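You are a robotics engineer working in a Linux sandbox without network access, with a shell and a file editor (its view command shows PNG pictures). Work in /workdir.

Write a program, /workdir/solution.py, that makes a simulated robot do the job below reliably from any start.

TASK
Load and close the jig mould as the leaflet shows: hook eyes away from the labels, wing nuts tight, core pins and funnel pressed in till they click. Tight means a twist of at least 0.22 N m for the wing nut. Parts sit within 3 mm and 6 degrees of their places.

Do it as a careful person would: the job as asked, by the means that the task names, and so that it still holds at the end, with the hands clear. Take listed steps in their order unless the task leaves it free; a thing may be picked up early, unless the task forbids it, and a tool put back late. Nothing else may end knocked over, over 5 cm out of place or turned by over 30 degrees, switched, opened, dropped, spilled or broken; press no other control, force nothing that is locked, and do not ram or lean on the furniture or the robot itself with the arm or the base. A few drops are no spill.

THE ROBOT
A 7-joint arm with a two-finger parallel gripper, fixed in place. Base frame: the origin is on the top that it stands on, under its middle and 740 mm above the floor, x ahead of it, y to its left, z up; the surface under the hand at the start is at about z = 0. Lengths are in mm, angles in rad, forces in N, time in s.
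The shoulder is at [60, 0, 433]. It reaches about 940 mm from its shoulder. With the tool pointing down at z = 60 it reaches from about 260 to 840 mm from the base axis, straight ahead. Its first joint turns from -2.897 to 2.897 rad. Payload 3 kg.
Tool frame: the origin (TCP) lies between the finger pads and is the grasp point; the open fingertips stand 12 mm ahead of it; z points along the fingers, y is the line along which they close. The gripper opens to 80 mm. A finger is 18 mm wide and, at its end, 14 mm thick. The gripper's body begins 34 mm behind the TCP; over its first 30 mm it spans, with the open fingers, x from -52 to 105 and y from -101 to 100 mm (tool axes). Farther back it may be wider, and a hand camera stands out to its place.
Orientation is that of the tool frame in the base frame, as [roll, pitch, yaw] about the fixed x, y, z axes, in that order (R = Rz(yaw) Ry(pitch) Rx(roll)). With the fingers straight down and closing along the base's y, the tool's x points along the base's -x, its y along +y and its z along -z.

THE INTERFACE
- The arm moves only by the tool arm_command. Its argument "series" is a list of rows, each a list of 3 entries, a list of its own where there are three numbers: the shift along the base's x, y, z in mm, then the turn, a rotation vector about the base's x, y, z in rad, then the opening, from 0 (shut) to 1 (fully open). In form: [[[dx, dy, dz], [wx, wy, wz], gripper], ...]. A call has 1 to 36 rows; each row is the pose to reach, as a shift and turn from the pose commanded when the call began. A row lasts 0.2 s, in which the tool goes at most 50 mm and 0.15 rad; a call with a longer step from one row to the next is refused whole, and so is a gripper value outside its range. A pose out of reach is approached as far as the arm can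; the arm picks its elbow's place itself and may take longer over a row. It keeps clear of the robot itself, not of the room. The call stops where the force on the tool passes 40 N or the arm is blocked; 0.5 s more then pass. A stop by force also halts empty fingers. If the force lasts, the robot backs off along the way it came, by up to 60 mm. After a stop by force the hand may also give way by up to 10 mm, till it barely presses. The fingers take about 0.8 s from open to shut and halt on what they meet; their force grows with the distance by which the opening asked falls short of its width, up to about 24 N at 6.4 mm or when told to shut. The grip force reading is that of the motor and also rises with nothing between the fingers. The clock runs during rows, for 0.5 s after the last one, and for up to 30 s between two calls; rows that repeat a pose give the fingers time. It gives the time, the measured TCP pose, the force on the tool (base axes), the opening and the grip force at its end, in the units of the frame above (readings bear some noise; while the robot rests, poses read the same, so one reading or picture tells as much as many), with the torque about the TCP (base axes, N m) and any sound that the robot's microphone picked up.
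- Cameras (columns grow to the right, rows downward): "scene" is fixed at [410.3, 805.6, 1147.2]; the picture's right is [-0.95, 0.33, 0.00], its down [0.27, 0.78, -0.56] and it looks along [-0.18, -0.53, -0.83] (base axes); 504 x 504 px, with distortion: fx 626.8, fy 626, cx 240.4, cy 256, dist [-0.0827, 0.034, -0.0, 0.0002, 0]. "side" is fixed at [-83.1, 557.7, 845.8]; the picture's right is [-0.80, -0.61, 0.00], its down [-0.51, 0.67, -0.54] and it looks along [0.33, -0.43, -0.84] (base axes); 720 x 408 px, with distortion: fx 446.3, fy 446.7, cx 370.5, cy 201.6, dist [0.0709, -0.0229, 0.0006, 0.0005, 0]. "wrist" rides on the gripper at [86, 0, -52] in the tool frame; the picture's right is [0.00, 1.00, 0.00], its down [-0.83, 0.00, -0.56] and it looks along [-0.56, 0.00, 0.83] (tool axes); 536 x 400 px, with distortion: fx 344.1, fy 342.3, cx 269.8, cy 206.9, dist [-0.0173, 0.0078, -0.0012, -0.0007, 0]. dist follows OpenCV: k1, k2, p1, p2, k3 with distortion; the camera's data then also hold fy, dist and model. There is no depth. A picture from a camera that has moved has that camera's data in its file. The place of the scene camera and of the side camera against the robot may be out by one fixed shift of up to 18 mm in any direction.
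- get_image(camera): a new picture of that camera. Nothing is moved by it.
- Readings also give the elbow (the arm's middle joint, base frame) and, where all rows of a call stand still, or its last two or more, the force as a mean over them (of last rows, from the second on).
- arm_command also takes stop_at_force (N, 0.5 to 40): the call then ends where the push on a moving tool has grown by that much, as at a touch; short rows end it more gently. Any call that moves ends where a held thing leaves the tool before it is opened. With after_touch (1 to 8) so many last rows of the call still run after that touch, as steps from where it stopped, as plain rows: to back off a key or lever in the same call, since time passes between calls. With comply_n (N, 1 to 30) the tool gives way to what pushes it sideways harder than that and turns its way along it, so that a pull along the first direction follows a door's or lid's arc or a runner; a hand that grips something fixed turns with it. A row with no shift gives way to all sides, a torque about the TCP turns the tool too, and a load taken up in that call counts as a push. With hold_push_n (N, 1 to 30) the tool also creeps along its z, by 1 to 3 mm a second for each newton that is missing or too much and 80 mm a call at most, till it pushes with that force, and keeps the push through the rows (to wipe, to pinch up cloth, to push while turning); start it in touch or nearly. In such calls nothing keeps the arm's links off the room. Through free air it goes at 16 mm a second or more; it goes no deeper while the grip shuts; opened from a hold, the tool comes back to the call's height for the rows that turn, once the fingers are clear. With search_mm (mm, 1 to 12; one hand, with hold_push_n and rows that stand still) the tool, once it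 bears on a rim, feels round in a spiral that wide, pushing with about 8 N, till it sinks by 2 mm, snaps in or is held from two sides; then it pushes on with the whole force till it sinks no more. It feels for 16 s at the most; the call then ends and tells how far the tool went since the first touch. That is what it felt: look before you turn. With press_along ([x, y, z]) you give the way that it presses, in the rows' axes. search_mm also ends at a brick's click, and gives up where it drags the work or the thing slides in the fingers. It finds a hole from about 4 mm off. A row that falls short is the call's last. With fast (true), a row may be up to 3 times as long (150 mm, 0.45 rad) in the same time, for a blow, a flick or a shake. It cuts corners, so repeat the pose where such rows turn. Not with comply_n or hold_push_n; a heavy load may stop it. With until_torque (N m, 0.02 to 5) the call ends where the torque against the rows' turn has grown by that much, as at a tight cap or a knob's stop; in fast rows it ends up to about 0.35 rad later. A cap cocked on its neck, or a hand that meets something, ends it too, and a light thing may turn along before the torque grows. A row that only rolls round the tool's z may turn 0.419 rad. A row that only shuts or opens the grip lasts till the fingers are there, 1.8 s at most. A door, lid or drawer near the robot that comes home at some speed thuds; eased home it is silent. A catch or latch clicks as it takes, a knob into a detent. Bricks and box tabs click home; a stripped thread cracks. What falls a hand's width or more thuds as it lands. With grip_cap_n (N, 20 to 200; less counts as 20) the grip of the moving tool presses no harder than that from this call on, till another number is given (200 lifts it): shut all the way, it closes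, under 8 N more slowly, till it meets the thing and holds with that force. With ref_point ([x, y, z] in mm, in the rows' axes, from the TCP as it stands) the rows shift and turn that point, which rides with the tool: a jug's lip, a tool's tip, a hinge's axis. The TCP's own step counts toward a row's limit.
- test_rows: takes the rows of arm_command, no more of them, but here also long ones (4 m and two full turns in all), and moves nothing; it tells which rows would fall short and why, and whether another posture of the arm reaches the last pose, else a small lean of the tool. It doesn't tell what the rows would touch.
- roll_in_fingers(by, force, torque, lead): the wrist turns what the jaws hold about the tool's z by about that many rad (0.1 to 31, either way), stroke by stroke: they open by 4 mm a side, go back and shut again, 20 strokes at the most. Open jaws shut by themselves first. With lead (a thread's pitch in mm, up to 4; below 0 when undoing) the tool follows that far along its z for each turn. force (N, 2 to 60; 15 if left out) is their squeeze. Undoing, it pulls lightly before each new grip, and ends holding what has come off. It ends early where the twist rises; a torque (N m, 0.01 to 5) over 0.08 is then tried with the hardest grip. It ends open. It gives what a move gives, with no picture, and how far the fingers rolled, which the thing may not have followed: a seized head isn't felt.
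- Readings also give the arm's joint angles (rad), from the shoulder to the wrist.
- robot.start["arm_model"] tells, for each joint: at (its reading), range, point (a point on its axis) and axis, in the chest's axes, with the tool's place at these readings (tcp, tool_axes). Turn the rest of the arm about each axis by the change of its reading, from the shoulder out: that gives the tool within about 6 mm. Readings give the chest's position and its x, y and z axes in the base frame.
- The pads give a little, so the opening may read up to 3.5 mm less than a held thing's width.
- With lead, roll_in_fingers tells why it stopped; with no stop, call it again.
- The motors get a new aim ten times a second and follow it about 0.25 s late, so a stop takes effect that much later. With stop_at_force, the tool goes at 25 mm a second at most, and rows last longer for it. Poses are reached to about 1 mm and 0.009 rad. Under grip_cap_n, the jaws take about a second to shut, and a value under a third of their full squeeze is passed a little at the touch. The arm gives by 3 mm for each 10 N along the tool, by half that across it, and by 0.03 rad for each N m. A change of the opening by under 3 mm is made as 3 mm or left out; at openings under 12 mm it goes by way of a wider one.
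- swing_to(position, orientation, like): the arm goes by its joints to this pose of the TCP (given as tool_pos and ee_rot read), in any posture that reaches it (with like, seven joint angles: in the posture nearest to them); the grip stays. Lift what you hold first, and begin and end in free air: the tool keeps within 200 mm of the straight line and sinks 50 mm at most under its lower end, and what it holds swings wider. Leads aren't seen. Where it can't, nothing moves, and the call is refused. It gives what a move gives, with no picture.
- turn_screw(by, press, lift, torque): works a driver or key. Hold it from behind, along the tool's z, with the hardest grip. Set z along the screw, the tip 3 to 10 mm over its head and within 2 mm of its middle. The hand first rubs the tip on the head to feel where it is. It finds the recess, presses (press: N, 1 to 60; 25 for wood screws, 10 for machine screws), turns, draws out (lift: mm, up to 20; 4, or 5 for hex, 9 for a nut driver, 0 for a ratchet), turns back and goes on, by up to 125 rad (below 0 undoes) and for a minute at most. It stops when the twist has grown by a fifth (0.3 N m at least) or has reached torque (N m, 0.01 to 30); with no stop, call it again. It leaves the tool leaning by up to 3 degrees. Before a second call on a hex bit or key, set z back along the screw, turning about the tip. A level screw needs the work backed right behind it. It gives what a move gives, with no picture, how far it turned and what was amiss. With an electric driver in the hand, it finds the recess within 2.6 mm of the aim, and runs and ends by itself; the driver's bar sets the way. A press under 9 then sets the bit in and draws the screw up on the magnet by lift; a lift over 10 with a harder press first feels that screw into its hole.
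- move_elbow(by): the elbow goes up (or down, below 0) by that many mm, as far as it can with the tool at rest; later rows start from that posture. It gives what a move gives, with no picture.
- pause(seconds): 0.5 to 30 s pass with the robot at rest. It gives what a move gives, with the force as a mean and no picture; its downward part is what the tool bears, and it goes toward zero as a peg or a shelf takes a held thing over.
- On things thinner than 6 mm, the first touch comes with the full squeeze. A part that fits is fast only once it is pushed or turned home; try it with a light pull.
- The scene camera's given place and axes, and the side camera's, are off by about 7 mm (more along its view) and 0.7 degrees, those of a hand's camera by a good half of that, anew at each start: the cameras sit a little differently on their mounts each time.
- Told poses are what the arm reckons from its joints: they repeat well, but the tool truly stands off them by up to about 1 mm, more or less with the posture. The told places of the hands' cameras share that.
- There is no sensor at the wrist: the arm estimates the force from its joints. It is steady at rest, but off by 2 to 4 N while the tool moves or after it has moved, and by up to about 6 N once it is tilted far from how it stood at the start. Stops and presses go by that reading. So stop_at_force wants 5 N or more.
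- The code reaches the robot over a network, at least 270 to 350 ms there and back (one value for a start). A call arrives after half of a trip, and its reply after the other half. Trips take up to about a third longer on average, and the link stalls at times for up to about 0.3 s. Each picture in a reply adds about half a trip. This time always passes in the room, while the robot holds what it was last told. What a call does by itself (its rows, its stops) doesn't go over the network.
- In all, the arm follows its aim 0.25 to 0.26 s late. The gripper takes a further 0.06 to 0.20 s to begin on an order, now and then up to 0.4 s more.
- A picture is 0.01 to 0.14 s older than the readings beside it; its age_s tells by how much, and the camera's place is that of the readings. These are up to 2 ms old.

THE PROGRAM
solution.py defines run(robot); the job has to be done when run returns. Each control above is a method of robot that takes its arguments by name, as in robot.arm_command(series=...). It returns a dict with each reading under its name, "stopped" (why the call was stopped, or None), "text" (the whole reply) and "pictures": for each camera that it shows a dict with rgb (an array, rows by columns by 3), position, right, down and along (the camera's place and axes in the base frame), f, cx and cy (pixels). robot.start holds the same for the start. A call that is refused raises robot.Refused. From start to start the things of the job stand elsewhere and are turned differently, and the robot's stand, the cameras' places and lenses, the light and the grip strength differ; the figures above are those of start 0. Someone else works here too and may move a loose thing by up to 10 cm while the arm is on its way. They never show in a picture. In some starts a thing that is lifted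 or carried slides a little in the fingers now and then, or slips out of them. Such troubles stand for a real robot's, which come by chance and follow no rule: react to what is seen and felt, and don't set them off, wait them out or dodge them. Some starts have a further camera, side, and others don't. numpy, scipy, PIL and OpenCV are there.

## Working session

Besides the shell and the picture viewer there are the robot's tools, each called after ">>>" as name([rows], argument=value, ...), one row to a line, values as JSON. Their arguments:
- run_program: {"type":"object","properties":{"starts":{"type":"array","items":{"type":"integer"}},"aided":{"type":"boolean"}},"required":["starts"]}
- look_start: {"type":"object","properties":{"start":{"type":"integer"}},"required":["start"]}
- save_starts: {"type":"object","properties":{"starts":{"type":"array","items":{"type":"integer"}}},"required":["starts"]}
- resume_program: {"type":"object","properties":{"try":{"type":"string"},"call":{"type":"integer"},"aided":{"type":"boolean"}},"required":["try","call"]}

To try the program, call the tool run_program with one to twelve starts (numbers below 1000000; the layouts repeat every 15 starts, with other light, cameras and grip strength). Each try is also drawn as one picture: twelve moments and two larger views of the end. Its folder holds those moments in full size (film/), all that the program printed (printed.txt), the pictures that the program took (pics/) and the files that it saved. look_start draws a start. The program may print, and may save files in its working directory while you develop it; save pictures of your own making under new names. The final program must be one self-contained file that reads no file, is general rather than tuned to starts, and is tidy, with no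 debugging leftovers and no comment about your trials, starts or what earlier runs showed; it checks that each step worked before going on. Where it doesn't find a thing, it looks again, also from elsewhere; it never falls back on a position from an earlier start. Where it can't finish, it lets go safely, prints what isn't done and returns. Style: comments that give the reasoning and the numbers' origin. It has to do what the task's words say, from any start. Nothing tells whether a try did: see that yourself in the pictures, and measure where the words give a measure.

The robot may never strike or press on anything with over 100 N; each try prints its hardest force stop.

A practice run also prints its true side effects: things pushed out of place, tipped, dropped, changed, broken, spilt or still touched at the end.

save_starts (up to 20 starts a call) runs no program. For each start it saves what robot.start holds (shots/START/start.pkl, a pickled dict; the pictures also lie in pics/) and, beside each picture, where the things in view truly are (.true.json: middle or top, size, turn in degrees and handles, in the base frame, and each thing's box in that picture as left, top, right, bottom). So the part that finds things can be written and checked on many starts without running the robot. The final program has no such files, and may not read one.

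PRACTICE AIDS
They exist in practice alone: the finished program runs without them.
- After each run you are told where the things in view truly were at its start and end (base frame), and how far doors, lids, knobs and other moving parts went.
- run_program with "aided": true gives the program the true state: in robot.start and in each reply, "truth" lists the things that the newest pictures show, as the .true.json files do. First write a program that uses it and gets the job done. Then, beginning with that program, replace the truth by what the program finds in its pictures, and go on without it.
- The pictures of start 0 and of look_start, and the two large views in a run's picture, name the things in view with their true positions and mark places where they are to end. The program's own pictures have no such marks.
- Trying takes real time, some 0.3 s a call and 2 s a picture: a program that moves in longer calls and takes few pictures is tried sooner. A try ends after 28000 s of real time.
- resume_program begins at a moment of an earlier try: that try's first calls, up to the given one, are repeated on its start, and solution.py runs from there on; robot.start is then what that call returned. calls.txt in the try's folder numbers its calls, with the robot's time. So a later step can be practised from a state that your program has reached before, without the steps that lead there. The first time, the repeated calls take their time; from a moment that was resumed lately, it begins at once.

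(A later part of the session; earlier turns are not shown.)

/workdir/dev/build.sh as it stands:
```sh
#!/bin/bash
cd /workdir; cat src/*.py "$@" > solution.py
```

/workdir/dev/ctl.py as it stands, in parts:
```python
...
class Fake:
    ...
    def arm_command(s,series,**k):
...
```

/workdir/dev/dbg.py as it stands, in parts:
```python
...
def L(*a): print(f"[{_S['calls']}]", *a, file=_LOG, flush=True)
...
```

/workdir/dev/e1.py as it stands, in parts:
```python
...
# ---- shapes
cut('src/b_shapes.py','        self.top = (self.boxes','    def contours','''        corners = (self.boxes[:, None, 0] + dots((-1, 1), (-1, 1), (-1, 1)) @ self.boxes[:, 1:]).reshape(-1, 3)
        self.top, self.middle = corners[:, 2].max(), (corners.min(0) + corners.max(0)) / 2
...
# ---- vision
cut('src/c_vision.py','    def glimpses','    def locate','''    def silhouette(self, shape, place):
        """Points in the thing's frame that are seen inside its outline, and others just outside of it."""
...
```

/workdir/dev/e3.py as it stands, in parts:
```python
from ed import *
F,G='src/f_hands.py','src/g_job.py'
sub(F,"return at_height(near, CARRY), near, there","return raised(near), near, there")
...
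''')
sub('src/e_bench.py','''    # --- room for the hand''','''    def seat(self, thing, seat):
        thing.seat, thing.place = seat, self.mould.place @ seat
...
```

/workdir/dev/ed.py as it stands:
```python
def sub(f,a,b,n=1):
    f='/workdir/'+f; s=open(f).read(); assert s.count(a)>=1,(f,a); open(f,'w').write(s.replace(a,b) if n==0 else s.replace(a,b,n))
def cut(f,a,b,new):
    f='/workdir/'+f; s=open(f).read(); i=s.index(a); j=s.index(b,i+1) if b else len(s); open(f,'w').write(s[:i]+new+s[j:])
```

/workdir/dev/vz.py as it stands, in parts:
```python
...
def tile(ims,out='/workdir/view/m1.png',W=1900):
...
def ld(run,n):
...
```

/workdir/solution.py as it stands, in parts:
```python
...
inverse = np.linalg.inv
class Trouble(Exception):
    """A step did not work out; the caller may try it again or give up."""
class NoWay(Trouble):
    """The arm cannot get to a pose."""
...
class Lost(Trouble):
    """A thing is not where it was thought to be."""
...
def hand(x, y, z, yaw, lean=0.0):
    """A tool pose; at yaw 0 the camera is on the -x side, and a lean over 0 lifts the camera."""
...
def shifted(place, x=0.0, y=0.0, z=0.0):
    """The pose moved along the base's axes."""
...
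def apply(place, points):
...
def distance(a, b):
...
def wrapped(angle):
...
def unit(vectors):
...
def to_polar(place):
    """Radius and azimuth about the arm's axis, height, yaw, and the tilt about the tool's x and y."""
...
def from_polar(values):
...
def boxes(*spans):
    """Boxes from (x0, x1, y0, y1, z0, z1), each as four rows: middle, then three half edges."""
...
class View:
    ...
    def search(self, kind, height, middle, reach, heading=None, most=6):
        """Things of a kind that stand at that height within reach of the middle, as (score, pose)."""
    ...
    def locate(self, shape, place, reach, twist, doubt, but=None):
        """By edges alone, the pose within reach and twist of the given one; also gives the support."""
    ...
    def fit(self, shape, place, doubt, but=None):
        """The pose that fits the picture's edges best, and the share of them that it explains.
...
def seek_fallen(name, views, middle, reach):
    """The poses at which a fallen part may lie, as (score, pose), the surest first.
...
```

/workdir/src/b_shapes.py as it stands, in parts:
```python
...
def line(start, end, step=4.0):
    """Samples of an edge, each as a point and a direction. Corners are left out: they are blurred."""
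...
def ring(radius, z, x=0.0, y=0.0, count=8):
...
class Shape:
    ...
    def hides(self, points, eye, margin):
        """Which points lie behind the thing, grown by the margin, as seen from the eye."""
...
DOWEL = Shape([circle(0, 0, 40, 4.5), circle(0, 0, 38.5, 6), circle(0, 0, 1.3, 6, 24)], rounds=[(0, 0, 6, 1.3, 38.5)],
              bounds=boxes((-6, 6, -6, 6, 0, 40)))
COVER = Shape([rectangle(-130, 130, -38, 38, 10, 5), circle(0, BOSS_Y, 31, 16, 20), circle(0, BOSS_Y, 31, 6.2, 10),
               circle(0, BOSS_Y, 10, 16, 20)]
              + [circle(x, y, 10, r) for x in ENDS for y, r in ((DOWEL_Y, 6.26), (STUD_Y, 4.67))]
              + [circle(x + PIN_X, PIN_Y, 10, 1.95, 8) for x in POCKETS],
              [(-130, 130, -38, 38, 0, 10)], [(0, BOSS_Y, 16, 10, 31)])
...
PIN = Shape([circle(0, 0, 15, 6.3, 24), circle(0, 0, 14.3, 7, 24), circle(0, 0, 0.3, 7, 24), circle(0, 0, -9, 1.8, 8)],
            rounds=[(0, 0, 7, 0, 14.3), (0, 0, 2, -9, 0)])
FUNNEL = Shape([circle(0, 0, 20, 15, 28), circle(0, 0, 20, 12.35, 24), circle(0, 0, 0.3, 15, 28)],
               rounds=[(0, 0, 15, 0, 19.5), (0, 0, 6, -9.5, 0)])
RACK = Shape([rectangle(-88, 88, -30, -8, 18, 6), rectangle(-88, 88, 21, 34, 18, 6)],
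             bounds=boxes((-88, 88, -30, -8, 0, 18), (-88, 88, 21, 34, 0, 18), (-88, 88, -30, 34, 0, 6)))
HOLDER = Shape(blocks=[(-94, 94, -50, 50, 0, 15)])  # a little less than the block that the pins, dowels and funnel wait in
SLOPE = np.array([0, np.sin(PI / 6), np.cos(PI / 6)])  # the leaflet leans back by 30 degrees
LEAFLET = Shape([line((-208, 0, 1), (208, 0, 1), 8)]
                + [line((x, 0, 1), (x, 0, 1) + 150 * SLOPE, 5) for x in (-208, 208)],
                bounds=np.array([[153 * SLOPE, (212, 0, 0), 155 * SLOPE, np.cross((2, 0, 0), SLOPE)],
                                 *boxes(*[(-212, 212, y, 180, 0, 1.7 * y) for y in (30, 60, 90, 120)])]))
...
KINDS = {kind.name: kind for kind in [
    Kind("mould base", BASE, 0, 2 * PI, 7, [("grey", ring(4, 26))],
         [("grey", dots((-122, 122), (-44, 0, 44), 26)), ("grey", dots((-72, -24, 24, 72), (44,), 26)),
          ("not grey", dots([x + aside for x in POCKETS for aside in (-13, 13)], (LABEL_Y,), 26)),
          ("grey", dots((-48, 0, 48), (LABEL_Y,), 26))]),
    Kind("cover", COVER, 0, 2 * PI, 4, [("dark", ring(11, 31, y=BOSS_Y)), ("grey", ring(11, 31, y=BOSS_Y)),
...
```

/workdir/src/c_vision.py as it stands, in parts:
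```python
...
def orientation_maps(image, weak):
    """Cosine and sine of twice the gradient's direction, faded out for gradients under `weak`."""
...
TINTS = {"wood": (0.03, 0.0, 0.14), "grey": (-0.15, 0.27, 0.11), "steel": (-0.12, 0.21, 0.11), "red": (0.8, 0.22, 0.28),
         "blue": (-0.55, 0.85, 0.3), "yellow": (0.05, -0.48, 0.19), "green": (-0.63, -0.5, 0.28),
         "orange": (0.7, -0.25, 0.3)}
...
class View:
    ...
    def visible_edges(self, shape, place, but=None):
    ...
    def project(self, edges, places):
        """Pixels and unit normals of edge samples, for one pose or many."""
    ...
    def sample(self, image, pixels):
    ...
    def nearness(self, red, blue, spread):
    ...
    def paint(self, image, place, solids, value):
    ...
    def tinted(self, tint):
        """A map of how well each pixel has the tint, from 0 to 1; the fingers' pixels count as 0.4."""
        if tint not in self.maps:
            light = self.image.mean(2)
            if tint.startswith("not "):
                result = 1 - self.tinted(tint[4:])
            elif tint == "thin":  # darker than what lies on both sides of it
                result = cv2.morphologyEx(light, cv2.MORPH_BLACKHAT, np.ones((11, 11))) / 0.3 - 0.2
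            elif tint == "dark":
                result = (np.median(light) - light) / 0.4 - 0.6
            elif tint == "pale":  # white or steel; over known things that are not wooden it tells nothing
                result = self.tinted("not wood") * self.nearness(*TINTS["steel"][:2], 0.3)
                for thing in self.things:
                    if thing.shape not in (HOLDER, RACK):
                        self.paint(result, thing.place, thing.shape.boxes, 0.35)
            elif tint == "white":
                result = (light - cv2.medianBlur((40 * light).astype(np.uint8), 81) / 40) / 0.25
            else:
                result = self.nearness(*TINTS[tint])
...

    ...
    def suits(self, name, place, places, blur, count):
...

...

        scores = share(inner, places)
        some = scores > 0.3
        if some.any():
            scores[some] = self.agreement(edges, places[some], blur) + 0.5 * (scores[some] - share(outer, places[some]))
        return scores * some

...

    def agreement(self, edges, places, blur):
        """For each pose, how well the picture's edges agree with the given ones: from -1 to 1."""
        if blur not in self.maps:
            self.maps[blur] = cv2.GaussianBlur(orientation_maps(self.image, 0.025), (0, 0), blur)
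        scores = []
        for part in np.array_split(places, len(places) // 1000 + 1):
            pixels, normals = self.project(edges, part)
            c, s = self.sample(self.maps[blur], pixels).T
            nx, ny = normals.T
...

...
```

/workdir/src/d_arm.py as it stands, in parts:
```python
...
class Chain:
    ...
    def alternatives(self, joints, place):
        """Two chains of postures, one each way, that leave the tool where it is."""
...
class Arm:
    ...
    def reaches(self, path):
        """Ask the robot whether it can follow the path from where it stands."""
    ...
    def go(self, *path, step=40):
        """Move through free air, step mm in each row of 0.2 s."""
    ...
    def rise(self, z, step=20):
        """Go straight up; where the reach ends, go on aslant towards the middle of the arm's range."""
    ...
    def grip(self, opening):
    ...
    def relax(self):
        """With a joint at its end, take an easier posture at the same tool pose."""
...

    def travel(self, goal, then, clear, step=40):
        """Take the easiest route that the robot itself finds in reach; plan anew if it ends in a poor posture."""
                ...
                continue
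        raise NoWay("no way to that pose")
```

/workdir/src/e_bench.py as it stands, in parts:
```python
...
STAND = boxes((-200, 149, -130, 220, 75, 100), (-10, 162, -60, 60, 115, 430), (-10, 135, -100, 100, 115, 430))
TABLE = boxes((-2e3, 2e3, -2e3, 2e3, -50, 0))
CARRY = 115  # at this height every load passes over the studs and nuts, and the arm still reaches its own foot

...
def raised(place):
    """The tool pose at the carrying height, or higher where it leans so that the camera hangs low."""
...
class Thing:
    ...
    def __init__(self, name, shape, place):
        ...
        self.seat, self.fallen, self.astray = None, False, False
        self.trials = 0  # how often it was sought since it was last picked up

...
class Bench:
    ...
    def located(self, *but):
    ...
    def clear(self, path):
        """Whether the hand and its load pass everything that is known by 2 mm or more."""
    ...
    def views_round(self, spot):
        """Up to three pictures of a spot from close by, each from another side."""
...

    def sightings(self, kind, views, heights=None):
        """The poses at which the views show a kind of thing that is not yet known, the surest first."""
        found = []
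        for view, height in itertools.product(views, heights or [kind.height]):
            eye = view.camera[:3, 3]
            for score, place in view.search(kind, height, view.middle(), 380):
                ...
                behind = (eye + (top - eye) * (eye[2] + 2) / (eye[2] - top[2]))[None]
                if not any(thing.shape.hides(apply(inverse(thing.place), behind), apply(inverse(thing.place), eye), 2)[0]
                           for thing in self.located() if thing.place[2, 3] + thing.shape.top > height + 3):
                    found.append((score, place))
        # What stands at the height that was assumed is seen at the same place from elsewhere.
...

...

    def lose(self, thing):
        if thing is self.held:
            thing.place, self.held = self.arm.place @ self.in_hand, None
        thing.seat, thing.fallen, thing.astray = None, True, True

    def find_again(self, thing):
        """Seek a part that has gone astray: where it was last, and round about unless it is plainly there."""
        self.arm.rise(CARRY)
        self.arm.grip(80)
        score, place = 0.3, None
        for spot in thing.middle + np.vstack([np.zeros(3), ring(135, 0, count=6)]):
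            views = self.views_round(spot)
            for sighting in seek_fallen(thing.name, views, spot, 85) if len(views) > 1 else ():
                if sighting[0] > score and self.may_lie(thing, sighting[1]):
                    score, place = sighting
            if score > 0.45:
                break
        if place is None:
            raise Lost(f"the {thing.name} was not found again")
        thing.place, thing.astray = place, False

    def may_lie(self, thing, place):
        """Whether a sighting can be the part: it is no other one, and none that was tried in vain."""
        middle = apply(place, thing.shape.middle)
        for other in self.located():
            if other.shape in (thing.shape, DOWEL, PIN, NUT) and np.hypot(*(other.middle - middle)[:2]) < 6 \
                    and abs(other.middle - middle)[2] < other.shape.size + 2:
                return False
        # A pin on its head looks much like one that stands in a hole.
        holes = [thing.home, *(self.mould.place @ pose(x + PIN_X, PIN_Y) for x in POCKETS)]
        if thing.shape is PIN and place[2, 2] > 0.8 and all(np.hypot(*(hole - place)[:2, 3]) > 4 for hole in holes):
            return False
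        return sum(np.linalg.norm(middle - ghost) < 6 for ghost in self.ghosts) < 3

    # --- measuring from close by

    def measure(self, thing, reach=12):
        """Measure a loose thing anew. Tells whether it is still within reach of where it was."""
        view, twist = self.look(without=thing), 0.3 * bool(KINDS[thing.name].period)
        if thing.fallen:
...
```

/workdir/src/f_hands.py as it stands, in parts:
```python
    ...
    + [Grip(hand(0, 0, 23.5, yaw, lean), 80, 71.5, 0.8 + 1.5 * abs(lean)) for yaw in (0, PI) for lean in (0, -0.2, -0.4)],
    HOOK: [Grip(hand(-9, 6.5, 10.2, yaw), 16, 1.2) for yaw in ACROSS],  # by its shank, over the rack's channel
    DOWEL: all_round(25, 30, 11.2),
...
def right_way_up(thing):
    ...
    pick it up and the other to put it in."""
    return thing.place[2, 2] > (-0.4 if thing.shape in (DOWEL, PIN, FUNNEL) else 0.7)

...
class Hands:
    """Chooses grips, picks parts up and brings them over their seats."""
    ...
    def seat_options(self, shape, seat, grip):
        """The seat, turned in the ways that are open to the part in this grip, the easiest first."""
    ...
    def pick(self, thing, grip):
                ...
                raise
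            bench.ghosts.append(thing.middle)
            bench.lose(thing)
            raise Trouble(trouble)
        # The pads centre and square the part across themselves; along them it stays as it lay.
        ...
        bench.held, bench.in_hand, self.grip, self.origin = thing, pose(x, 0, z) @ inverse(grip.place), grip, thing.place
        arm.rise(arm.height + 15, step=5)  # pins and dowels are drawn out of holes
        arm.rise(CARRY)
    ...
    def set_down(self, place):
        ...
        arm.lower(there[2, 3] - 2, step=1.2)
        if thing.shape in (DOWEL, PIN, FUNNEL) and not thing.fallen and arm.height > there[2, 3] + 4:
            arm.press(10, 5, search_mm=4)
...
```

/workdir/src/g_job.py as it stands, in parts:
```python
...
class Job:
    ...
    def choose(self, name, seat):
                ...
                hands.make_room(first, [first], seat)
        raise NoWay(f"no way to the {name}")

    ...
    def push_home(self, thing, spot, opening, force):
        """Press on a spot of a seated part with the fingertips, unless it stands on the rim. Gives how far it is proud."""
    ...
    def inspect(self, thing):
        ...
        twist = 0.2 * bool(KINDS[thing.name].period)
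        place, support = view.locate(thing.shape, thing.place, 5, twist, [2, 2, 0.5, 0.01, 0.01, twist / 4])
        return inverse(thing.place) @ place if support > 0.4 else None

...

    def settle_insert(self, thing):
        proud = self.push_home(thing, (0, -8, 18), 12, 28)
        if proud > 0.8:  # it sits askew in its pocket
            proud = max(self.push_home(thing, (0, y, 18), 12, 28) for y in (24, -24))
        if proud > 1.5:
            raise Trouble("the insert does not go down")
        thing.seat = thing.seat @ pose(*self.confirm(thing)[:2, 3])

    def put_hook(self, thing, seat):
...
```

```bash
cd /workdir && python - <<'P'
import sys; sys.path.insert(0,'dev')
from ed import *
sub('src/c_vision.py','''            elif tint == "pale":  # white or steel; over known things that are not wooden it tells nothing
                result = self.tinted("not wood") * self.nearness(*TINTS["steel"][:2], 0.3)
                for thing in self.things:
                    if thing.shape not in (HOLDER, RACK):
                        self.paint(result, thing.place, thing.shape.boxes, 0.35)''','''            elif tint == "pale":  # white or steel; over known things that are not wooden it tells little
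                most = np.ones_like(light)
                for thing in self.things:
                    if thing.shape not in (HOLDER, RACK):
                        self.paint(most, thing.place, thing.shape.boxes, 0.35)
                result = np.minimum(most, self.tinted("not wood") * self.nearness(*TINTS["steel"][:2], 0.3))''')
sub('src/c_vision.py','''        some = scores > 0.3
        if some.any():
            scores[some] = self.agreement(edges, places[some], blur) + 0.5''','''        some = scores > 0.2
        if some.any():
            scores[some] = self.agreement(edges, places[some], blur, True) + 0.5''')
sub('src/c_vision.py','''    def agreement(self, edges, places, blur):
        """For each pose, how well the picture's edges agree with the given ones: from -1 to 1."""
        if blur not in self.maps:
            self.maps[blur] = cv2.GaussianBlur(orientation_maps(self.image, 0.025), (0, 0), blur)
''','''    def without_known(self, maps):
        """The orientation maps less the edges that run along those of the known things, and less the leaflet."""
        known = np.zeros_like(maps)
        for thing in self.things:
            pixels, normals = self.project(self.visible_edges(thing.shape, thing.place, thing), thing.place)
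            for pixel, (x, y) in zip(pixels, normals):
                along = (2 if len(thing.shape.blocks) == 0 else 7) * np.array([-y, x])
                cv2.line(known, *(tuple(np.int32(pixel + way * along + 0.5)) for way in (-1, 1)), (x * x - y * y, 2 * x * y), 5)
        maps = maps * ((maps * known).sum(2) <= 0.8 * np.linalg.norm(maps, axis=2))[..., None]
        for thing in self.things:
            if thing.shape is LEAFLET:
                self.paint(maps, thing.place, thing.shape.boxes, 0)
        return maps

    def agreement(self, edges, places, blur, novel=False):
        """For each pose, how well the picture's edges, or only the novel ones, agree with the given ones: -1 to 1."""
        if (blur, novel) not in self.maps:
            maps = orientation_maps(self.image, 0.025)
            self.maps[blur, novel] = cv2.GaussianBlur(self.without_known(maps) if novel else maps, (0, 0), blur)
''')
sub('src/c_vision.py','c, s = self.sample(self.maps[blur], pixels).T','c, s = self.sample(self.maps[blur, novel], pixels).T')
P
dev/build.sh dev/dbg.py; cd dev;  OMP_NUM_THREADS=1 python t24.py 045 2 3 5 6 7 16 17 19 22 33 35 1 15 26 31 11 27| tr '|' '\n' | paste - - - | expand -t 50; cp ../view/m1.png ../view/m2.png; python - <<'P'
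from vz import *
ims=[]
for run,n in (('045_start75',29),('045_start75',39),('045_start77',37),('045_start77',47),('045_start77',62),('047_start107',109)):
    v=ld(run,n); m=orientation_maps(v.image,.025); k=v.without_known(m)
    ims.append(np.vstack([v.picture['rgb'][:,:,::-1],np.dstack([np.linalg.norm(k,axis=2)]*2+[np.linalg.norm(m,axis=2)]).clip(0,1).__mul__(255).astype(np.uint8)]))
tile(ims,W=1610)
P
```

```text
2 owel 0.61/0.45 f0 t90 e1.7 d11 4s                3 owel 0.32/0.24 f19 t0 e0.8 d2 5s                5  pin 0.22/0.22 f45 t90 e-1.0 d58 6s 
 6  nut 0.62/0.28 f0 t0 e1.3 d1 6s                 7  nut 0.31/0.12 f18 t0 e1.1 d10 8s               16 owel 0.71/0.39 f0 t90 e1.6 d17 3s 
 17 owel 0.25/0.23 f25 t90 e19.0 d54 5s            19  pin 0.42/0.40 f22 t90 e-1.0 d64 6s            22  nut 0.19/0.18 f55 t90 e87.4 d14 9s 
 33 owel 0.50/0.29 f0 t0 e2.0 d54 5s               35  pin 0.29/0.20 f20 t0 e-1.0 d1 6s              1 hook 0.94/0.44 f26 t180 e4.1 d19 19s 
 15 hook 0.92/0.62 f26 t0 e2.5 d10 18s             26 hook 0.86/0.48 f19 t161 e2.7 d22 17s           31 hook 0.85/0.54 f18 t13 e2.0 d21 17s 
 11 sher 1.02/0.92 f26 t0 e1.5 d2 3s               27 sher 0.91/0.84 f19 t18 e1.1 d28 3s            
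```

View /workdir/view/m1.png

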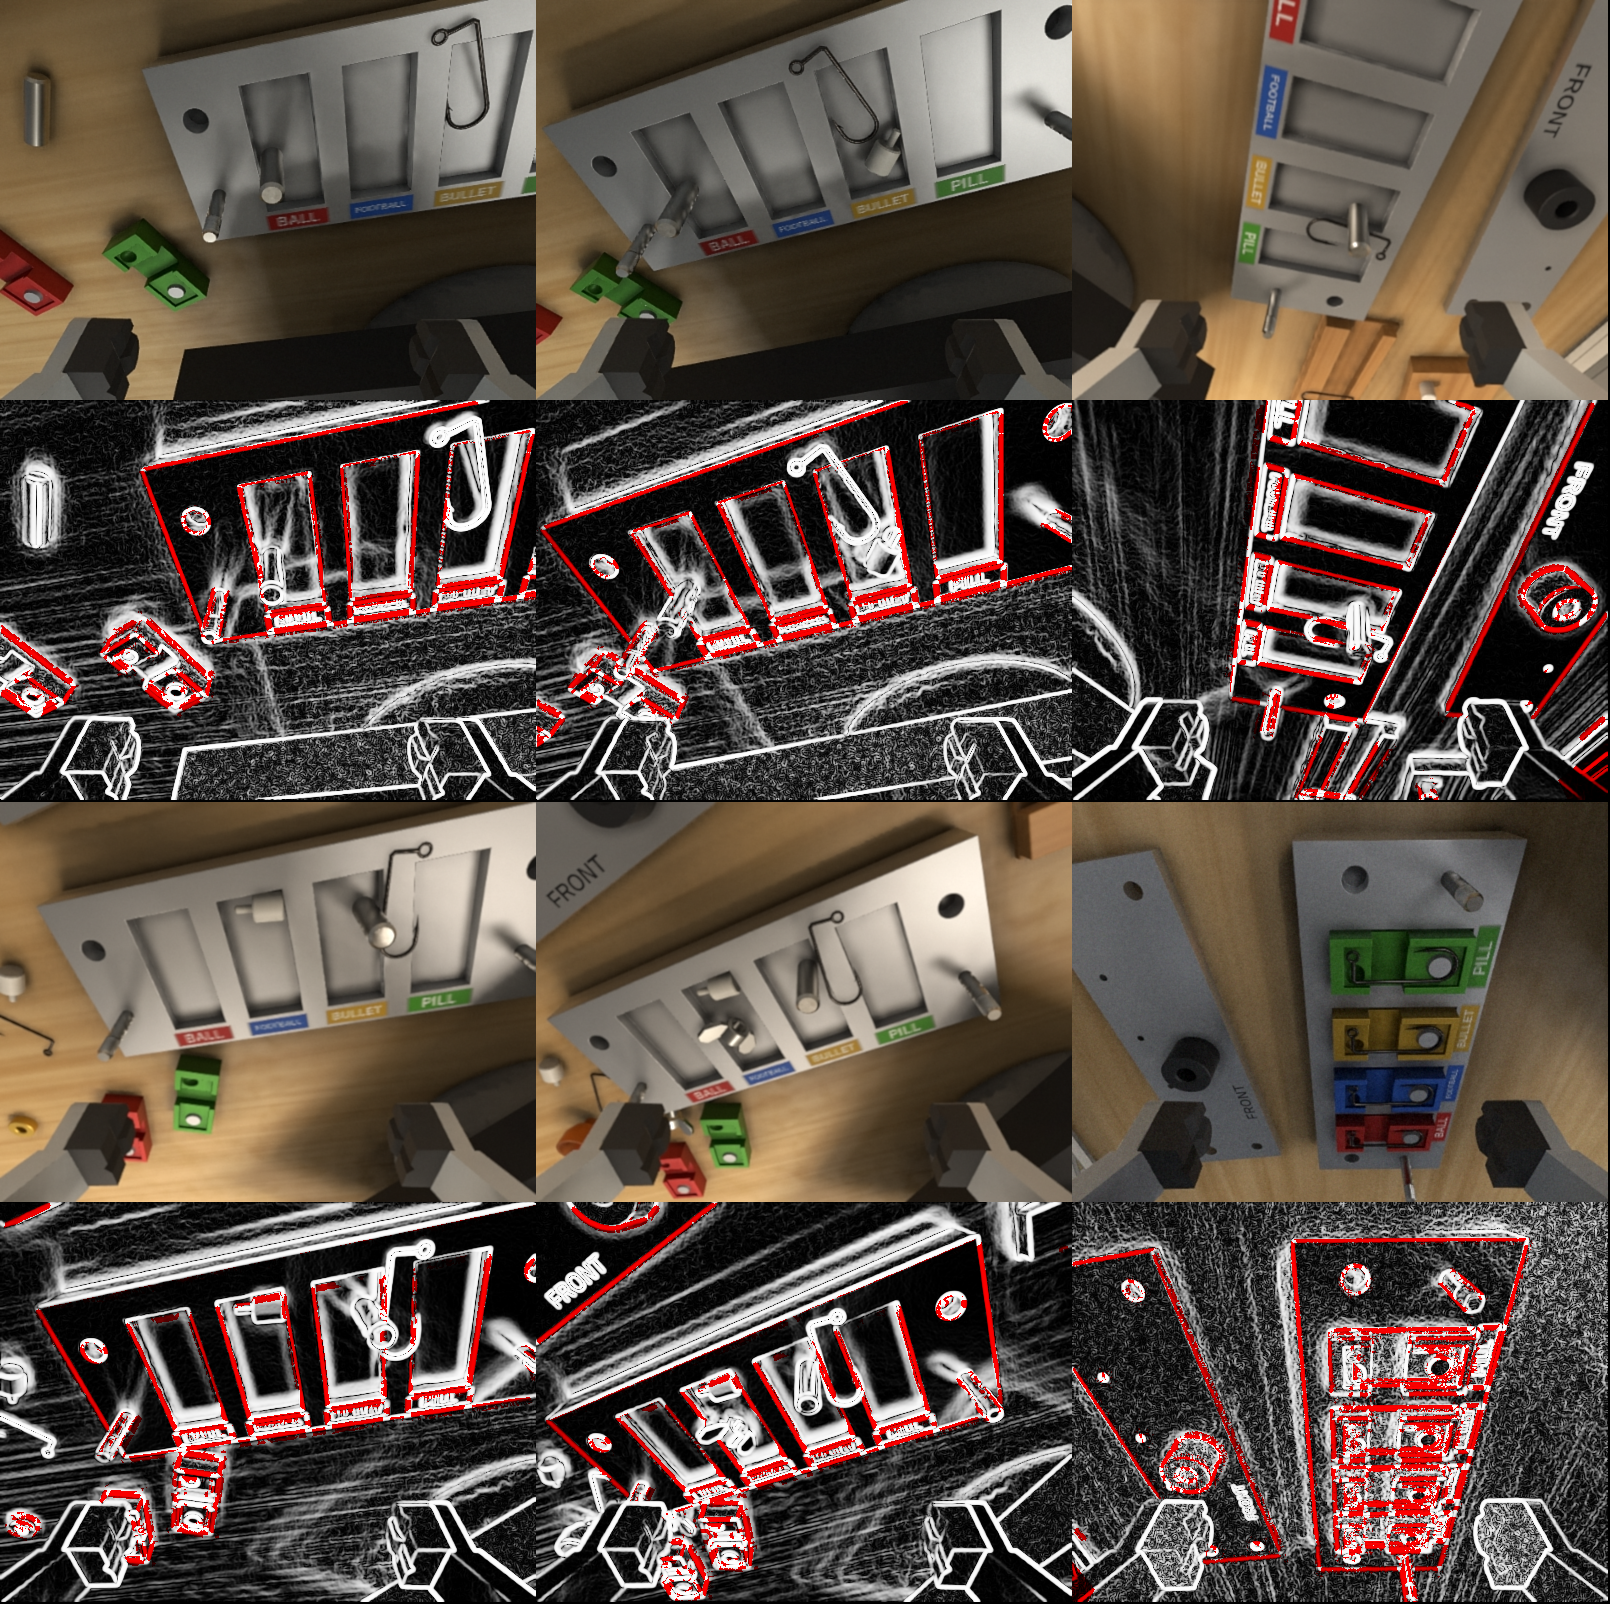

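```bash
cd /workdir && python - <<'P'
import sys; sys.path.insert(0,'dev')
from ed import *
# holder does not hide what stands in it
sub('src/e_bench.py','''                if not any(thing.shape.hides(apply(inverse(thing.place), behind), apply(inverse(thing.place), eye), 2)[0]
                           for thing in self.located() if thing.place[2, 3] + thing.shape.top > height + 3):
                    found.append((score, place))''','''                taller = [thing for thing in self.located() if thing.place[2, 3] + thing.shape.top > height + 3
                          and not (thing.shape is HOLDER and kind.shape in IN_HOLES)]
                if not any(thing.shape.hides(apply(inverse(thing.place), behind), apply(inverse(thing.place), eye), 2)[0]
                           for thing in taller):
                    found.append((score, place))''')
sub('src/e_bench.py','''    def sightings(self, kind, views, heights=None):
        """The poses at which the views show a kind of thing that is not yet known, the surest first."""
        found = []
        for view, height in itertools.product(views, heights or [kind.height]):
''','''    def sightings(self, kind, views):
        """The poses at which the views show a kind of thing that is not yet known, the surest first."""
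        found, height = [], kind.height
        for view in views:
''')
sub('src/b_shapes.py','SLOPE = np.array(','IN_HOLES = (DOWEL, PIN, FUNNEL)\nSLOPE = np.array(')
sub('src/f_hands.py','(-0.4 if thing.shape in (DOWEL, PIN, FUNNEL) else 0.7)','(-0.4 if thing.shape in IN_HOLES else 0.7)')
sub('src/f_hands.py','if thing.shape in (DOWEL, PIN, FUNNEL) and not','if thing.shape in IN_HOLES and not')
sub('src/e_bench.py','TABLE = boxes((-2e3, 2e3, -2e3, 2e3, -50, 0))\n','')
sub('src/e_bench.py','''        self.trials = 0  #''','''        self.parted = None  # where the hand last let go of it
        self.trials = 0  #''')
cut('src/e_bench.py','    def lose(self, thing):','    def may_lie','''    def lose(self, thing):
        if thing is self.held:
            thing.place, self.held = self.arm.place @ self.in_hand, None
        if thing.parted is None:
            thing.parted = thing.middle
        thing.seat, thing.fallen, thing.astray = None, True, True

    def refute(self, thing):
        """Note that the fallen part could not be taken where it seemed to lie."""
        self.ghosts.append(thing.middle)
        self.lose(thing)

    def find_again(self, thing):
        """Seek a part that has gone astray: where it was last, and round about unless it is plainly there."""
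        self.arm.rise(CARRY)
        self.arm.grip(80)
        spots = [thing.parted, *(thing.parted + ring(135, 0, count=6))]
        score, place = 0.2, None
        for spot in [thing.middle] + spots[int(np.hypot(*(thing.middle - thing.parted)[:2]) < 40):]:
            views = self.views_round(spot)
            if self.back_in_hole(thing, views):
                thing.place, thing.fallen, thing.astray = thing.home, False, False
                return
            for sighting in seek_fallen(thing.name, views, spot, 85) if len(views) > 1 else ():
                if sighting[0] > score and self.may_lie(thing, sighting[1]):
                    score, place = sighting
            if score > 0.45:
                break
        if place is None:
            raise Lost(f"the {thing.name} was not found again")
        thing.place, thing.astray = place, False

    def back_in_hole(self, thing, views):
        """Whether two views show the part standing in the holder as it did at first."""
        return thing.shape in IN_HOLES and sum(
            score > 0.45 and distance(place, thing.home) < 4 for view in views
            for score, place in view.search(KINDS[thing.name], thing.home[2, 3], thing.home[:2, 3], 5, most=1)) > 1

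''')
sub('src/f_hands.py','''            bench.ghosts.append(thing.middle)
            bench.lose(thing)
''','''            bench.refute(thing)
''')
sub('src/f_hands.py','''        arm.rise(arm.height + 15, step=5)  # pins''','''        thing.parted = None
        arm.rise(arm.height + 15, step=5)  # pins''')
sub('src/f_hands.py','hand(-9, 6.5, 10.2, yaw)','hand(-9, 7.5, 10.2, yaw)')
sub('src/g_job.py','''        raise NoWay(f"no way to the {name}")''','''        if first.fallen:
            bench.refute(first)
        raise NoWay(f"no way to the {name}")''')
sub('src/g_job.py','''        place, support = view.locate(thing.shape, thing.place, 5, twist, [2, 2, 0.5, 0.01, 0.01, twist / 4])
''','''        fits = [view.locate(thing.shape, thing.place, reach, twist, [2, 2, 0.5, 0.01, 0.01, twist / 4]) for reach in (1, 5)]
        # A wire fits nearly as well one width aside, so a place further off has to fit better.
        place, support = max(fits, key=lambda fit: fit[1] - 0.025 * distance(fit[0], thing.place))
''')
cut('src/g_job.py','    def settle_insert','        thing.seat = thing.seat @','''    def settle_insert(self, thing):
        """It sits so tightly that it may stick askew, so both its ends are pressed."""
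        for allowed in (0.8, 1.5):
            if max(self.push_home(thing, (0, y, 18), 12, 28) for y in (24, -24)) < allowed:
                break
        else:
            raise Trouble("the insert does not go down")
''')
cut('src/d_arm.py','    def travel(self','        raise NoWay("no way to that pose")','''    def change_posture(self, goal, then, clear):
        """Take a posture from which a route leads to the goal. Tells whether there was one."""
        chains = self.chain.alternatives(self.joints, self.place)
        swings = [chain[:len(chain) * share // 4] for share in (1, 2, 3) for chain in chains if len(chain) > 3]
        swing = next((swing for swing in swings if self.routes(self.place, swing[-1], goal, then, clear)), [])
        self.swing(swing)
        return bool(swing)

    def travel(self, goal, then, clear, step=40):
        """Take the easiest route that the robot itself finds in reach; plan anew if it ends in a poor posture."""
        changed = False
        for _ in range(4):
            self.relax()
            routes = self.routes(self.place, self.joints, goal, then, clear)[:6]
            route = next((route for route in routes if self.reaches(route[1] + ([] if route[2] else route[3] + list(then)))), None)
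            if route is None:
                if changed or not clear([goal]) or not self.change_posture(goal, then, clear):
                    break
                changed = True
                continue
            _, first, swing, second, _ = route
            try:
                self.go(*first, step=step)
                self.swing(swing)
                if not swing or self.reaches(second + list(then)):
                    self.go(*second, step=step)
                    if not then or self.reaches(then):
                        return
            except FellShort:
                continue
''')
P
cat >> dev/dbg.py <<'P'
# drops put in on purpose, to practise the recovery (development only)
INJECT = 0
import random as _rd
_bring = Hands.bring
def _dropping(h, seat, hover):
    arm, bench = h.arm, h.bench
    if 'rng' not in _S:
        _S['rng'] = _rd.Random(int(arm.robot.start['pictures']['wrist']['f'] * 1000))
        _S['drops'] = set(INJECT if isinstance(INJECT, tuple) else [_S['rng'].choice(g) for g in INJECT] if INJECT else ())
    rng = _S['rng']
    if _S['k'] not in _S['drops']: return _bring(h, seat, hover)
    _S['drops'].remove(_S['k'])
    there = h.seat_options(bench.held.shape, seat, inverse(bench.in_hand))[0][2]
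    a, b = to_polar(arm.place), to_polar(raised(there)); b[3] = a[3] + wrapped(b[3] - a[3])
    f = rng.choice(WHERE); p = a + (b - a) * f
    if bench.held.shape is not COVER and rng.random() < .5: p[5] = rng.choice([.8, -.35]); p[2] += 10
    if f > .99: p[0] += rng.uniform(-10, 30); p[1] += rng.uniform(-.12, .12)
    with contextlib.suppress(NoWay): bench.travel(from_polar(p))
    d = rng.choice([5, 15, 30]) * unit(np.array([rng.uniform(-1, 1), rng.uniform(-1, 1)]) * .2 + unit((there - from_polar(a))[:2, 3]))
    with contextlib.suppress(Trouble): arm.go(shifted(arm.place, *-2 * d))
    rows = [[[*(d * k).tolist(), 0.], [0, 0, 0], 0. if k < 2 else min(1., (arm.width + 14) / 80)] for k in range(1, 5)]
    arm.reading = arm.robot.arm_command(series=rows); arm.opening = arm.width
    L('!! INJECTED', bench.held.name, 'f', f, arm.place[:2, 3].round(), 'lean', round(p[5], 2))
    raise Trouble('injected')
Hands.bring = _dropping
WHERE = (0, .3, .6, .85, 1., 1.)
P
dev/build.sh dev/dbg.py; cat >> solution.py <<'P'
TRIES = 5
INJECT = [(5, 6, 7, 8), (10, 11), (18, 19, 16), (20, 22), (27, 28, 29, 30), (31, 27, 7)]
P
python -c "import solution"; grep -n "TABLE\b" src/*.py
```

```text
(no output)
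```

>>> run_program(starts=[122,124,125,126,127,128], aided=true)

```text
start 122: the program ran to its end; ended at 981 s after 532 calls; force stops 1, the hardest at 54 N; side effects: none; picture: runs/048_start122/film.png
truly, at the start (base frame, mm): mould base middle [290.0, -57.0, 32.0], turned -135.0 degrees; cavity insert middle [312.0, 174.0, 9.0], turned -152.0 degrees; heavy jig hook middle [204.0, -223.0, 19.0], turned -135.0 degrees; cavity insert middle [516.0, 19.0, 9.0], turned -152.0 degrees; heavy jig hook middle [170.0, -257.0, 19.0], turned -135.0 degrees; cavity insert middle [504.0, 131.0, 9.0], turned -144.0 degrees; heavy jig hook middle [136.0, -291.0, 19.0], turned -135.0 degrees; cavity insert middle [281.0, 100.0, 9.0], turned -157.0 degrees; heavy jig hook middle [102.0, -325.0, 19.0], turned -135.0 degrees; dowel pin middle [284.0, -345.0, 27.0], turned -122.0 degrees; dowel pin middle [259.0, -386.0, 27.0], turned -122.0 degrees; mould cover middle [399.0, -150.0, 16.0], turned -127.0 degrees; thick washer middle [391.0, 232.0, 4.0], turned -106.0 degrees; thick washer middle [550.0, 234.0, 4.0], turned -167.0 degrees; wing nut middle [593.0, 106.0, 11.0], turned -77.0 degrees; wing nut middle [609.0, 220.0, 11.0], turned -131.0 degrees
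truly, at the end (base frame, mm): mould base middle [290.0, -56.0, 32.0], turned -135.0 degrees; cavity insert middle [341.0, -5.0, 27.0], turned -135.0 degrees; heavy jig hook middle [340.0, -4.0, 35.0], turned -136.0 degrees; cavity insert middle [308.0, -39.0, 27.0], turned -135.0 degrees; heavy jig hook middle [393.0, 336.0, 1.0], turned 115.0 degrees; cavity insert middle [274.0, -73.0, 27.0], turned -135.0 degrees; heavy jig hook middle [136.0, -291.0, 19.0], turned -135.0 degrees; cavity insert middle [239.0, -107.0, 27.0], turned -135.0 degrees; heavy jig hook middle [102.0, -325.0, 19.0], turned -135.0 degrees; dowel pin middle [284.0, -345.0, 27.0], turned -122.0 degrees; dowel pin middle [259.0, -386.0, 27.0], turned -122.0 degrees; mould cover middle [399.0, -150.0, 16.0], turned -127.0 degrees; thick washer middle [391.0, 232.0, 4.0], turned -106.0 degrees; thick washer middle [550.0, 234.0, 4.0], turned -167.0 degrees; wing nut middle [593.0, 106.0, 11.0], turned -77.0 degrees; wing nut middle [609.0, 220.0, 11.0], turned -131.0 degrees

start 124: the program ran to its end; ended at 1165 s after 722 calls; force stops 1, the hardest at 82 N; side effects: none; picture: runs/048_start124/film.png
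truly, at the start (base frame, mm): mould base middle [245.0, 65.0, 32.0], turned -90.0 degrees; cavity insert middle [100.0, 276.0, 9.0], turned -113.0 degrees; heavy jig hook middle [224.0, -165.0, 19.0], turned -104.0 degrees; cavity insert middle [315.0, 228.0, 9.0], turned -92.0 degrees; heavy jig hook middle [212.0, -212.0, 19.0], turned -104.0 degrees; cavity insert middle [259.0, 352.0, 9.0], turned -104.0 degrees; heavy jig hook middle [201.0, -258.0, 19.0], turned -104.0 degrees; cavity insert middle [204.0, 260.0, 9.0], turned -90.0 degrees; heavy jig hook middle [190.0, -305.0, 19.0], turned -104.0 degrees; dowel pin middle [422.0, -194.0, 27.0], turned -118.0 degrees; dowel pin middle [399.0, -236.0, 27.0], turned -118.0 degrees; mould cover middle [358.0, 60.0, 16.0], turned -88.0 degrees; thick washer middle [104.0, 431.0, 4.0], turned -87.0 degrees; thick washer middle [381.0, 349.0, 4.0], turned -110.0 degrees; wing nut middle [290.0, 476.0, 11.0], turned -38.0 degrees; wing nut middle [470.0, 388.0, 11.0], turned -144.0 degrees
truly, at the end (base frame, mm): mould base middle [245.0, 65.0, 32.0], turned -90.0 degrees; cavity insert middle [245.0, 137.0, 27.0], turned -90.0 degrees; heavy jig hook middle [242.0, 138.0, 35.0], turned -90.0 degrees; cavity insert middle [245.0, 90.0, 27.0], turned -90.0 degrees; heavy jig hook middle [241.0, 42.0, 35.0], turned -90.0 degrees; cavity insert middle [245.0, 42.0, 27.0], turned -90.0 degrees; heavy jig hook middle [241.0, 89.0, 35.0], turned -90.0 degrees; cavity insert middle [245.0, -6.0, 27.0], turned -90.0 degrees; heavy jig hook middle [243.0, -6.0, 35.0], turned -89.0 degrees; dowel pin middle [374.0, -83.0, 12.0], turned 58.0 degrees; dowel pin middle [269.0, 179.0, 34.0], turned 128.0 degrees; mould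 cover middle [358.0, 60.0, 16.0], turned -88.0 degrees; thick washer middle [104.0, 431.0, 4.0], turned -87.0 degrees; thick washer middle [381.0, 349.0, 4.0], turned -110.0 degrees; wing nut middle [290.0, 476.0, 11.0], turned -38.0 degrees; wing nut middle [470.0, 388.0, 11.0], turned -144.0 degrees
solution.py:2487: UserWarning: Gimbal lock detected. Setting third angle to zero since it is not possible to uniquely determine all angles.
  if after: after(self, r, *a, **k)

start 125: the program ran to its end; ended at 1323 s after 856 calls; force stops 3, the hardest at 49 N; side effects: none; picture: runs/048_start125/film.png
truly, at the start (base frame, mm): mould base middle [245.0, 65.0, 32.0], turned -90.0 degrees; cavity insert middle [89.0, 290.0, 9.0], turned -120.0 degrees; heavy jig hook middle [154.0, -166.0, 19.0], turned -110.0 degrees; cavity insert middle [389.0, 286.0, 9.0], turned -95.0 degrees; heavy jig hook middle [137.0, -211.0, 19.0], turned -110.0 degrees; cavity insert middle [311.0, 353.0, 9.0], turned -77.0 degrees; heavy jig hook middle [121.0, -256.0, 19.0], turned -110.0 degrees; cavity insert middle [245.0, 277.0, 9.0], turned -118.0 degrees; heavy jig hook middle [105.0, -302.0, 19.0], turned -110.0 degrees; dowel pin middle [451.0, -160.0, 27.0], turned -119.0 degrees; dowel pin middle [428.0, -201.0, 27.0], turned -119.0 degrees; mould cover middle [405.0, 74.0, 16.0], turned -72.0 degrees; thick washer middle [139.0, 352.0, 4.0], turned -81.0 degrees; thick washer middle [172.0, 302.0, 4.0], turned -120.0 degrees; wing nut middle [321.0, 432.0, 11.0], turned -95.0 degrees; wing nut middle [411.0, 417.0, 11.0], turned -107.0 degrees
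truly, at the end (base frame, mm): mould base middle [245.0, 66.0, 32.0], turned -90.0 degrees; cavity insert middle [245.0, 138.0, 27.0], turned -90.0 degrees; heavy jig hook middle [241.0, 43.0, 35.0], turned -90.0 degrees; cavity insert middle [245.0, 90.0, 27.0], turned -90.0 degrees; heavy jig hook middle [241.0, -6.0, 35.0], turned -90.0 degrees; cavity insert middle [245.0, 42.0, 27.0], turned -90.0 degrees; heavy jig hook middle [242.0, 138.0, 35.0], turned -90.0 degrees; cavity insert middle [245.0, -6.0, 27.0], turned -90.0 degrees; heavy jig hook middle [242.0, 91.0, 35.0], turned -90.0 degrees; dowel pin middle [451.0, -160.0, 27.0], turned -119.0 degrees; dowel pin middle [269.0, 179.0, 34.0], turned 127.0 degrees; mould cover middle [405.0, 74.0, 16.0], turned -72.0 degrees; thick washer middle [139.0, 352.0, 4.0], turned -81.0 degrees; thick washer middle [172.0, 302.0, 4.0], turned -120.0 degrees; wing nut middle [321.0, 432.0, 11.0], turned -95.0 degrees; wing nut middle [411.0, 417.0, 11.0], turned -107.0 degrees
solution.py:2487: UserWarning: Gimbal lock detected. Setting third angle to zero since it is not possible to uniquely determine all angles.
  if after: after(self, r, *a, **k)

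start 126: the program ran to its end; ended at 2229 s after 1441 calls; force stops 1, the hardest at 40 N; side effects: none; picture: runs/048_start126/film.png
truly, at the start (base frame, mm): mould base middle [245.0, -335.0, 32.0], turned -90.0 degrees; cavity insert middle [185.0, -48.0, 9.0], turned -91.0 degrees; heavy jig hook middle [91.0, -550.0, 19.0], turned -78.0 degrees; cavity insert middle [415.0, -170.0, 9.0], turned -117.0 degrees; heavy jig hook middle [101.0, -597.0, 19.0], turned -78.0 degrees; cavity insert middle [358.0, -60.0, 9.0], turned -56.0 degrees; heavy jig hook middle [111.0, -644.0, 19.0], turned -78.0 degrees; cavity insert middle [269.0, -163.0, 9.0], turned -95.0 degrees; heavy jig hook middle [121.0, -691.0, 19.0], turned -78.0 degrees; dowel pin middle [452.0, -564.0, 27.0], turned -117.0 degrees; dowel pin middle [430.0, -607.0, 27.0], turned -117.0 degrees; mould cover middle [439.0, -348.0, 16.0], turned -90.0 degrees; thick washer middle [280.0, -92.0, 4.0], turned -57.0 degrees; thick washer middle [216.0, 30.0, 4.0], turned -123.0 degrees; wing nut middle [298.0, 53.0, 11.0], turned -93.0 degrees; wing nut middle [272.0, -39.0, 11.0], turned -155.0 degrees
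truly, at the end (base frame, mm): mould base middle [246.0, -334.0, 32.0], turned -91.0 degrees; cavity insert middle [247.0, -262.0, 27.0], turned -92.0 degrees; heavy jig hook middle [244.0, -310.0, 35.0], turned -91.0 degrees; cavity insert middle [246.0, -310.0, 27.0], turned -92.0 degrees; heavy jig hook middle [245.0, -263.0, 35.0], turned -92.0 degrees; cavity insert middle [246.0, -358.0, 27.0], turned -91.0 degrees; heavy jig hook middle [243.0, -406.0, 35.0], turned -92.0 degrees; heavy jig hook middle [244.0, -358.0, 35.0], turned -91.0 degrees; dowel pin middle [268.0, -447.0, 34.0], turned -155.0 degrees; dowel pin middle [272.0, -222.0, 34.0], turned -54.0 degrees; mould cover middle [247.0, -335.0, 52.0], turned -91.0 degrees; thick washer middle [228.0, -221.0, 50.0], turned -34.0 degrees; thick washer middle [224.0, -446.0, 50.0], turned 45.0 degrees; wing nut middle [224.0, -447.0, 64.0], turned -75.0 degrees; wing nut middle [228.0, -221.0, 65.0], turned 172.0 degrees; core pin middle [403.0, -540.0, 21.0], turned -118.0 degrees
solution.py:2487: UserWarning: Gimbal lock detected. Setting third angle to zero since it is not possible to uniquely determine all angles.
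  if after: after(self, r, *a, **k)

start 127: the program ran to its end; ended at 1821 s after 1129 calls; force stops 1, the hardest at 40 N; side effects: none; picture: runs/048_start127/film.png
truly, at the start (base frame, mm): mould base middle [245.0, -335.0, 32.0], turned -90.0 degrees; cavity insert middle [182.0, -32.0, 9.0], turned -95.0 degrees; heavy jig hook middle [93.0, -539.0, 19.0], turned -64.0 degrees; cavity insert middle [391.0, -113.0, 9.0], turned -81.0 degrees; heavy jig hook middle [114.0, -582.0, 19.0], turned -64.0 degrees; cavity insert middle [345.0, -49.0, 9.0], turned -84.0 degrees; heavy jig hook middle [135.0, -625.0, 19.0], turned -64.0 degrees; cavity insert middle [92.0, -219.0, 9.0], turned -69.0 degrees; heavy jig hook middle [157.0, -668.0, 19.0], turned -64.0 degrees; dowel pin middle [372.0, -569.0, 27.0], turned -57.0 degrees; dowel pin middle [398.0, -610.0, 27.0], turned -57.0 degrees; mould cover middle [415.0, -333.0, 16.0], turned -80.0 degrees; thick washer middle [263.0, -92.0, 4.0], turned -66.0 degrees; thick washer middle [258.0, -6.0, 4.0], turned -88.0 degrees; wing nut middle [233.0, 77.0, 11.0], turned -47.0 degrees; wing nut middle [392.0, 68.0, 11.0], turned -155.0 degrees
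truly, at the end (base frame, mm): mould base middle [244.0, -335.0, 32.0], turned -90.0 degrees; cavity insert middle [244.0, -263.0, 27.0], turned -91.0 degrees; heavy jig hook middle [242.0, -408.0, 35.0], turned -90.0 degrees; cavity insert middle [245.0, -311.0, 27.0], turned -90.0 degrees; heavy jig hook middle [242.0, -359.0, 35.0], turned -90.0 degrees; cavity insert middle [245.0, -360.0, 27.0], turned -90.0 degrees; heavy jig hook middle [242.0, -312.0, 35.0], turned -90.0 degrees; cavity insert middle [245.0, -408.0, 27.0], turned -90.0 degrees; heavy jig hook middle [241.0, -263.0, 35.0], turned -91.0 degrees; dowel pin middle [269.0, -222.0, 34.0], turned 13.0 degrees; dowel pin middle [268.0, -448.0, 34.0], turned -151.0 degrees; mould cover middle [244.0, -335.0, 52.0], turned -90.0 degrees; thick washer middle [224.0, -448.0, 50.0], turned -157.0 degrees; thick washer middle [225.0, -222.0, 50.0], turned -91.0 degrees; wing nut middle [224.0, -448.0, 64.0], turned -136.0 degrees; wing nut middle [225.0, -222.0, 65.0], turned -23.0 degrees
solution.py:2487: UserWarning: Gimbal lock detected. Setting third angle to zero since it is not possible to uniquely determine all angles.
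  if after: after(self, r, *a, **k)

start 128: the program ran to its end; ended at 965 s after 610 calls; force stops 2, the hardest at 53 N; side effects: none; picture: runs/048_start128/film.png
truly, at the start (base frame, mm): mould base middle [245.0, 65.0, 32.0], turned -90.0 degrees; cavity insert middle [158.0, 345.0, 9.0], turned -82.0 degrees; heavy jig hook middle [189.0, -125.0, 19.0], turned -82.0 degrees; cavity insert middle [423.0, 246.0, 9.0], turned -79.0 degrees; heavy jig hook middle [195.0, -172.0, 19.0], turned -82.0 degrees; cavity insert middle [381.0, 331.0, 9.0], turned -105.0 degrees; heavy jig hook middle [202.0, -220.0, 19.0], turned -82.0 degrees; cavity insert middle [314.0, 233.0, 9.0], turned -96.0 degrees; heavy jig hook middle [209.0, -267.0, 19.0], turned -82.0 degrees; dowel pin middle [439.0, -187.0, 27.0], turned -117.0 degrees; dowel pin middle [417.0, -230.0, 27.0], turned -117.0 degrees; mould cover middle [360.0, 35.0, 16.0], turned -88.0 degrees; thick washer middle [181.0, 422.0, 4.0], turned -89.0 degrees; thick washer middle [244.0, 422.0, 4.0], turned -86.0 degrees; wing nut middle [297.0, 416.0, 11.0], turned -109.0 degrees; wing nut middle [492.0, 347.0, 11.0], turned -121.0 degrees
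truly, at the end (base frame, mm): mould base middle [245.0, 66.0, 32.0], turned -90.0 degrees; cavity insert middle [245.0, 139.0, 27.0], turned -90.0 degrees; heavy jig hook middle [242.0, -5.0, 35.0], turned -90.0 degrees; cavity insert middle [245.0, 91.0, 27.0], turned -90.0 degrees; heavy jig hook middle [242.0, 138.0, 35.0], turned -91.0 degrees; cavity insert middle [245.0, 42.0, 27.0], turned -90.0 degrees; heavy jig hook middle [242.0, 92.0, 35.0], turned -90.0 degrees; cavity insert middle [245.0, -5.0, 27.0], turned -90.0 degrees; heavy jig hook middle [242.0, 42.0, 35.0], turned -90.0 degrees; dowel pin middle [362.0, -127.0, 6.0], turned -147.0 degrees; dowel pin middle [269.0, 180.0, 34.0], turned 125.0 degrees; mould cover middle [360.0, 35.0, 16.0], turned -88.0 degrees; thick washer middle [181.0, 422.0, 4.0], turned -89.0 degrees; thick washer middle [244.0, 422.0, 4.0], turned -86.0 degrees; wing nut middle [297.0, 416.0, 11.0], turned -109.0 degrees; wing nut middle [492.0, 347.0, 11.0], turned -121.0 degrees
solution.py:2487: UserWarning: Gimbal lock detected. Setting third angle to zero since it is not possible to uniquely determine all angles.
  if after: after(self, r, *a, **k)
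```

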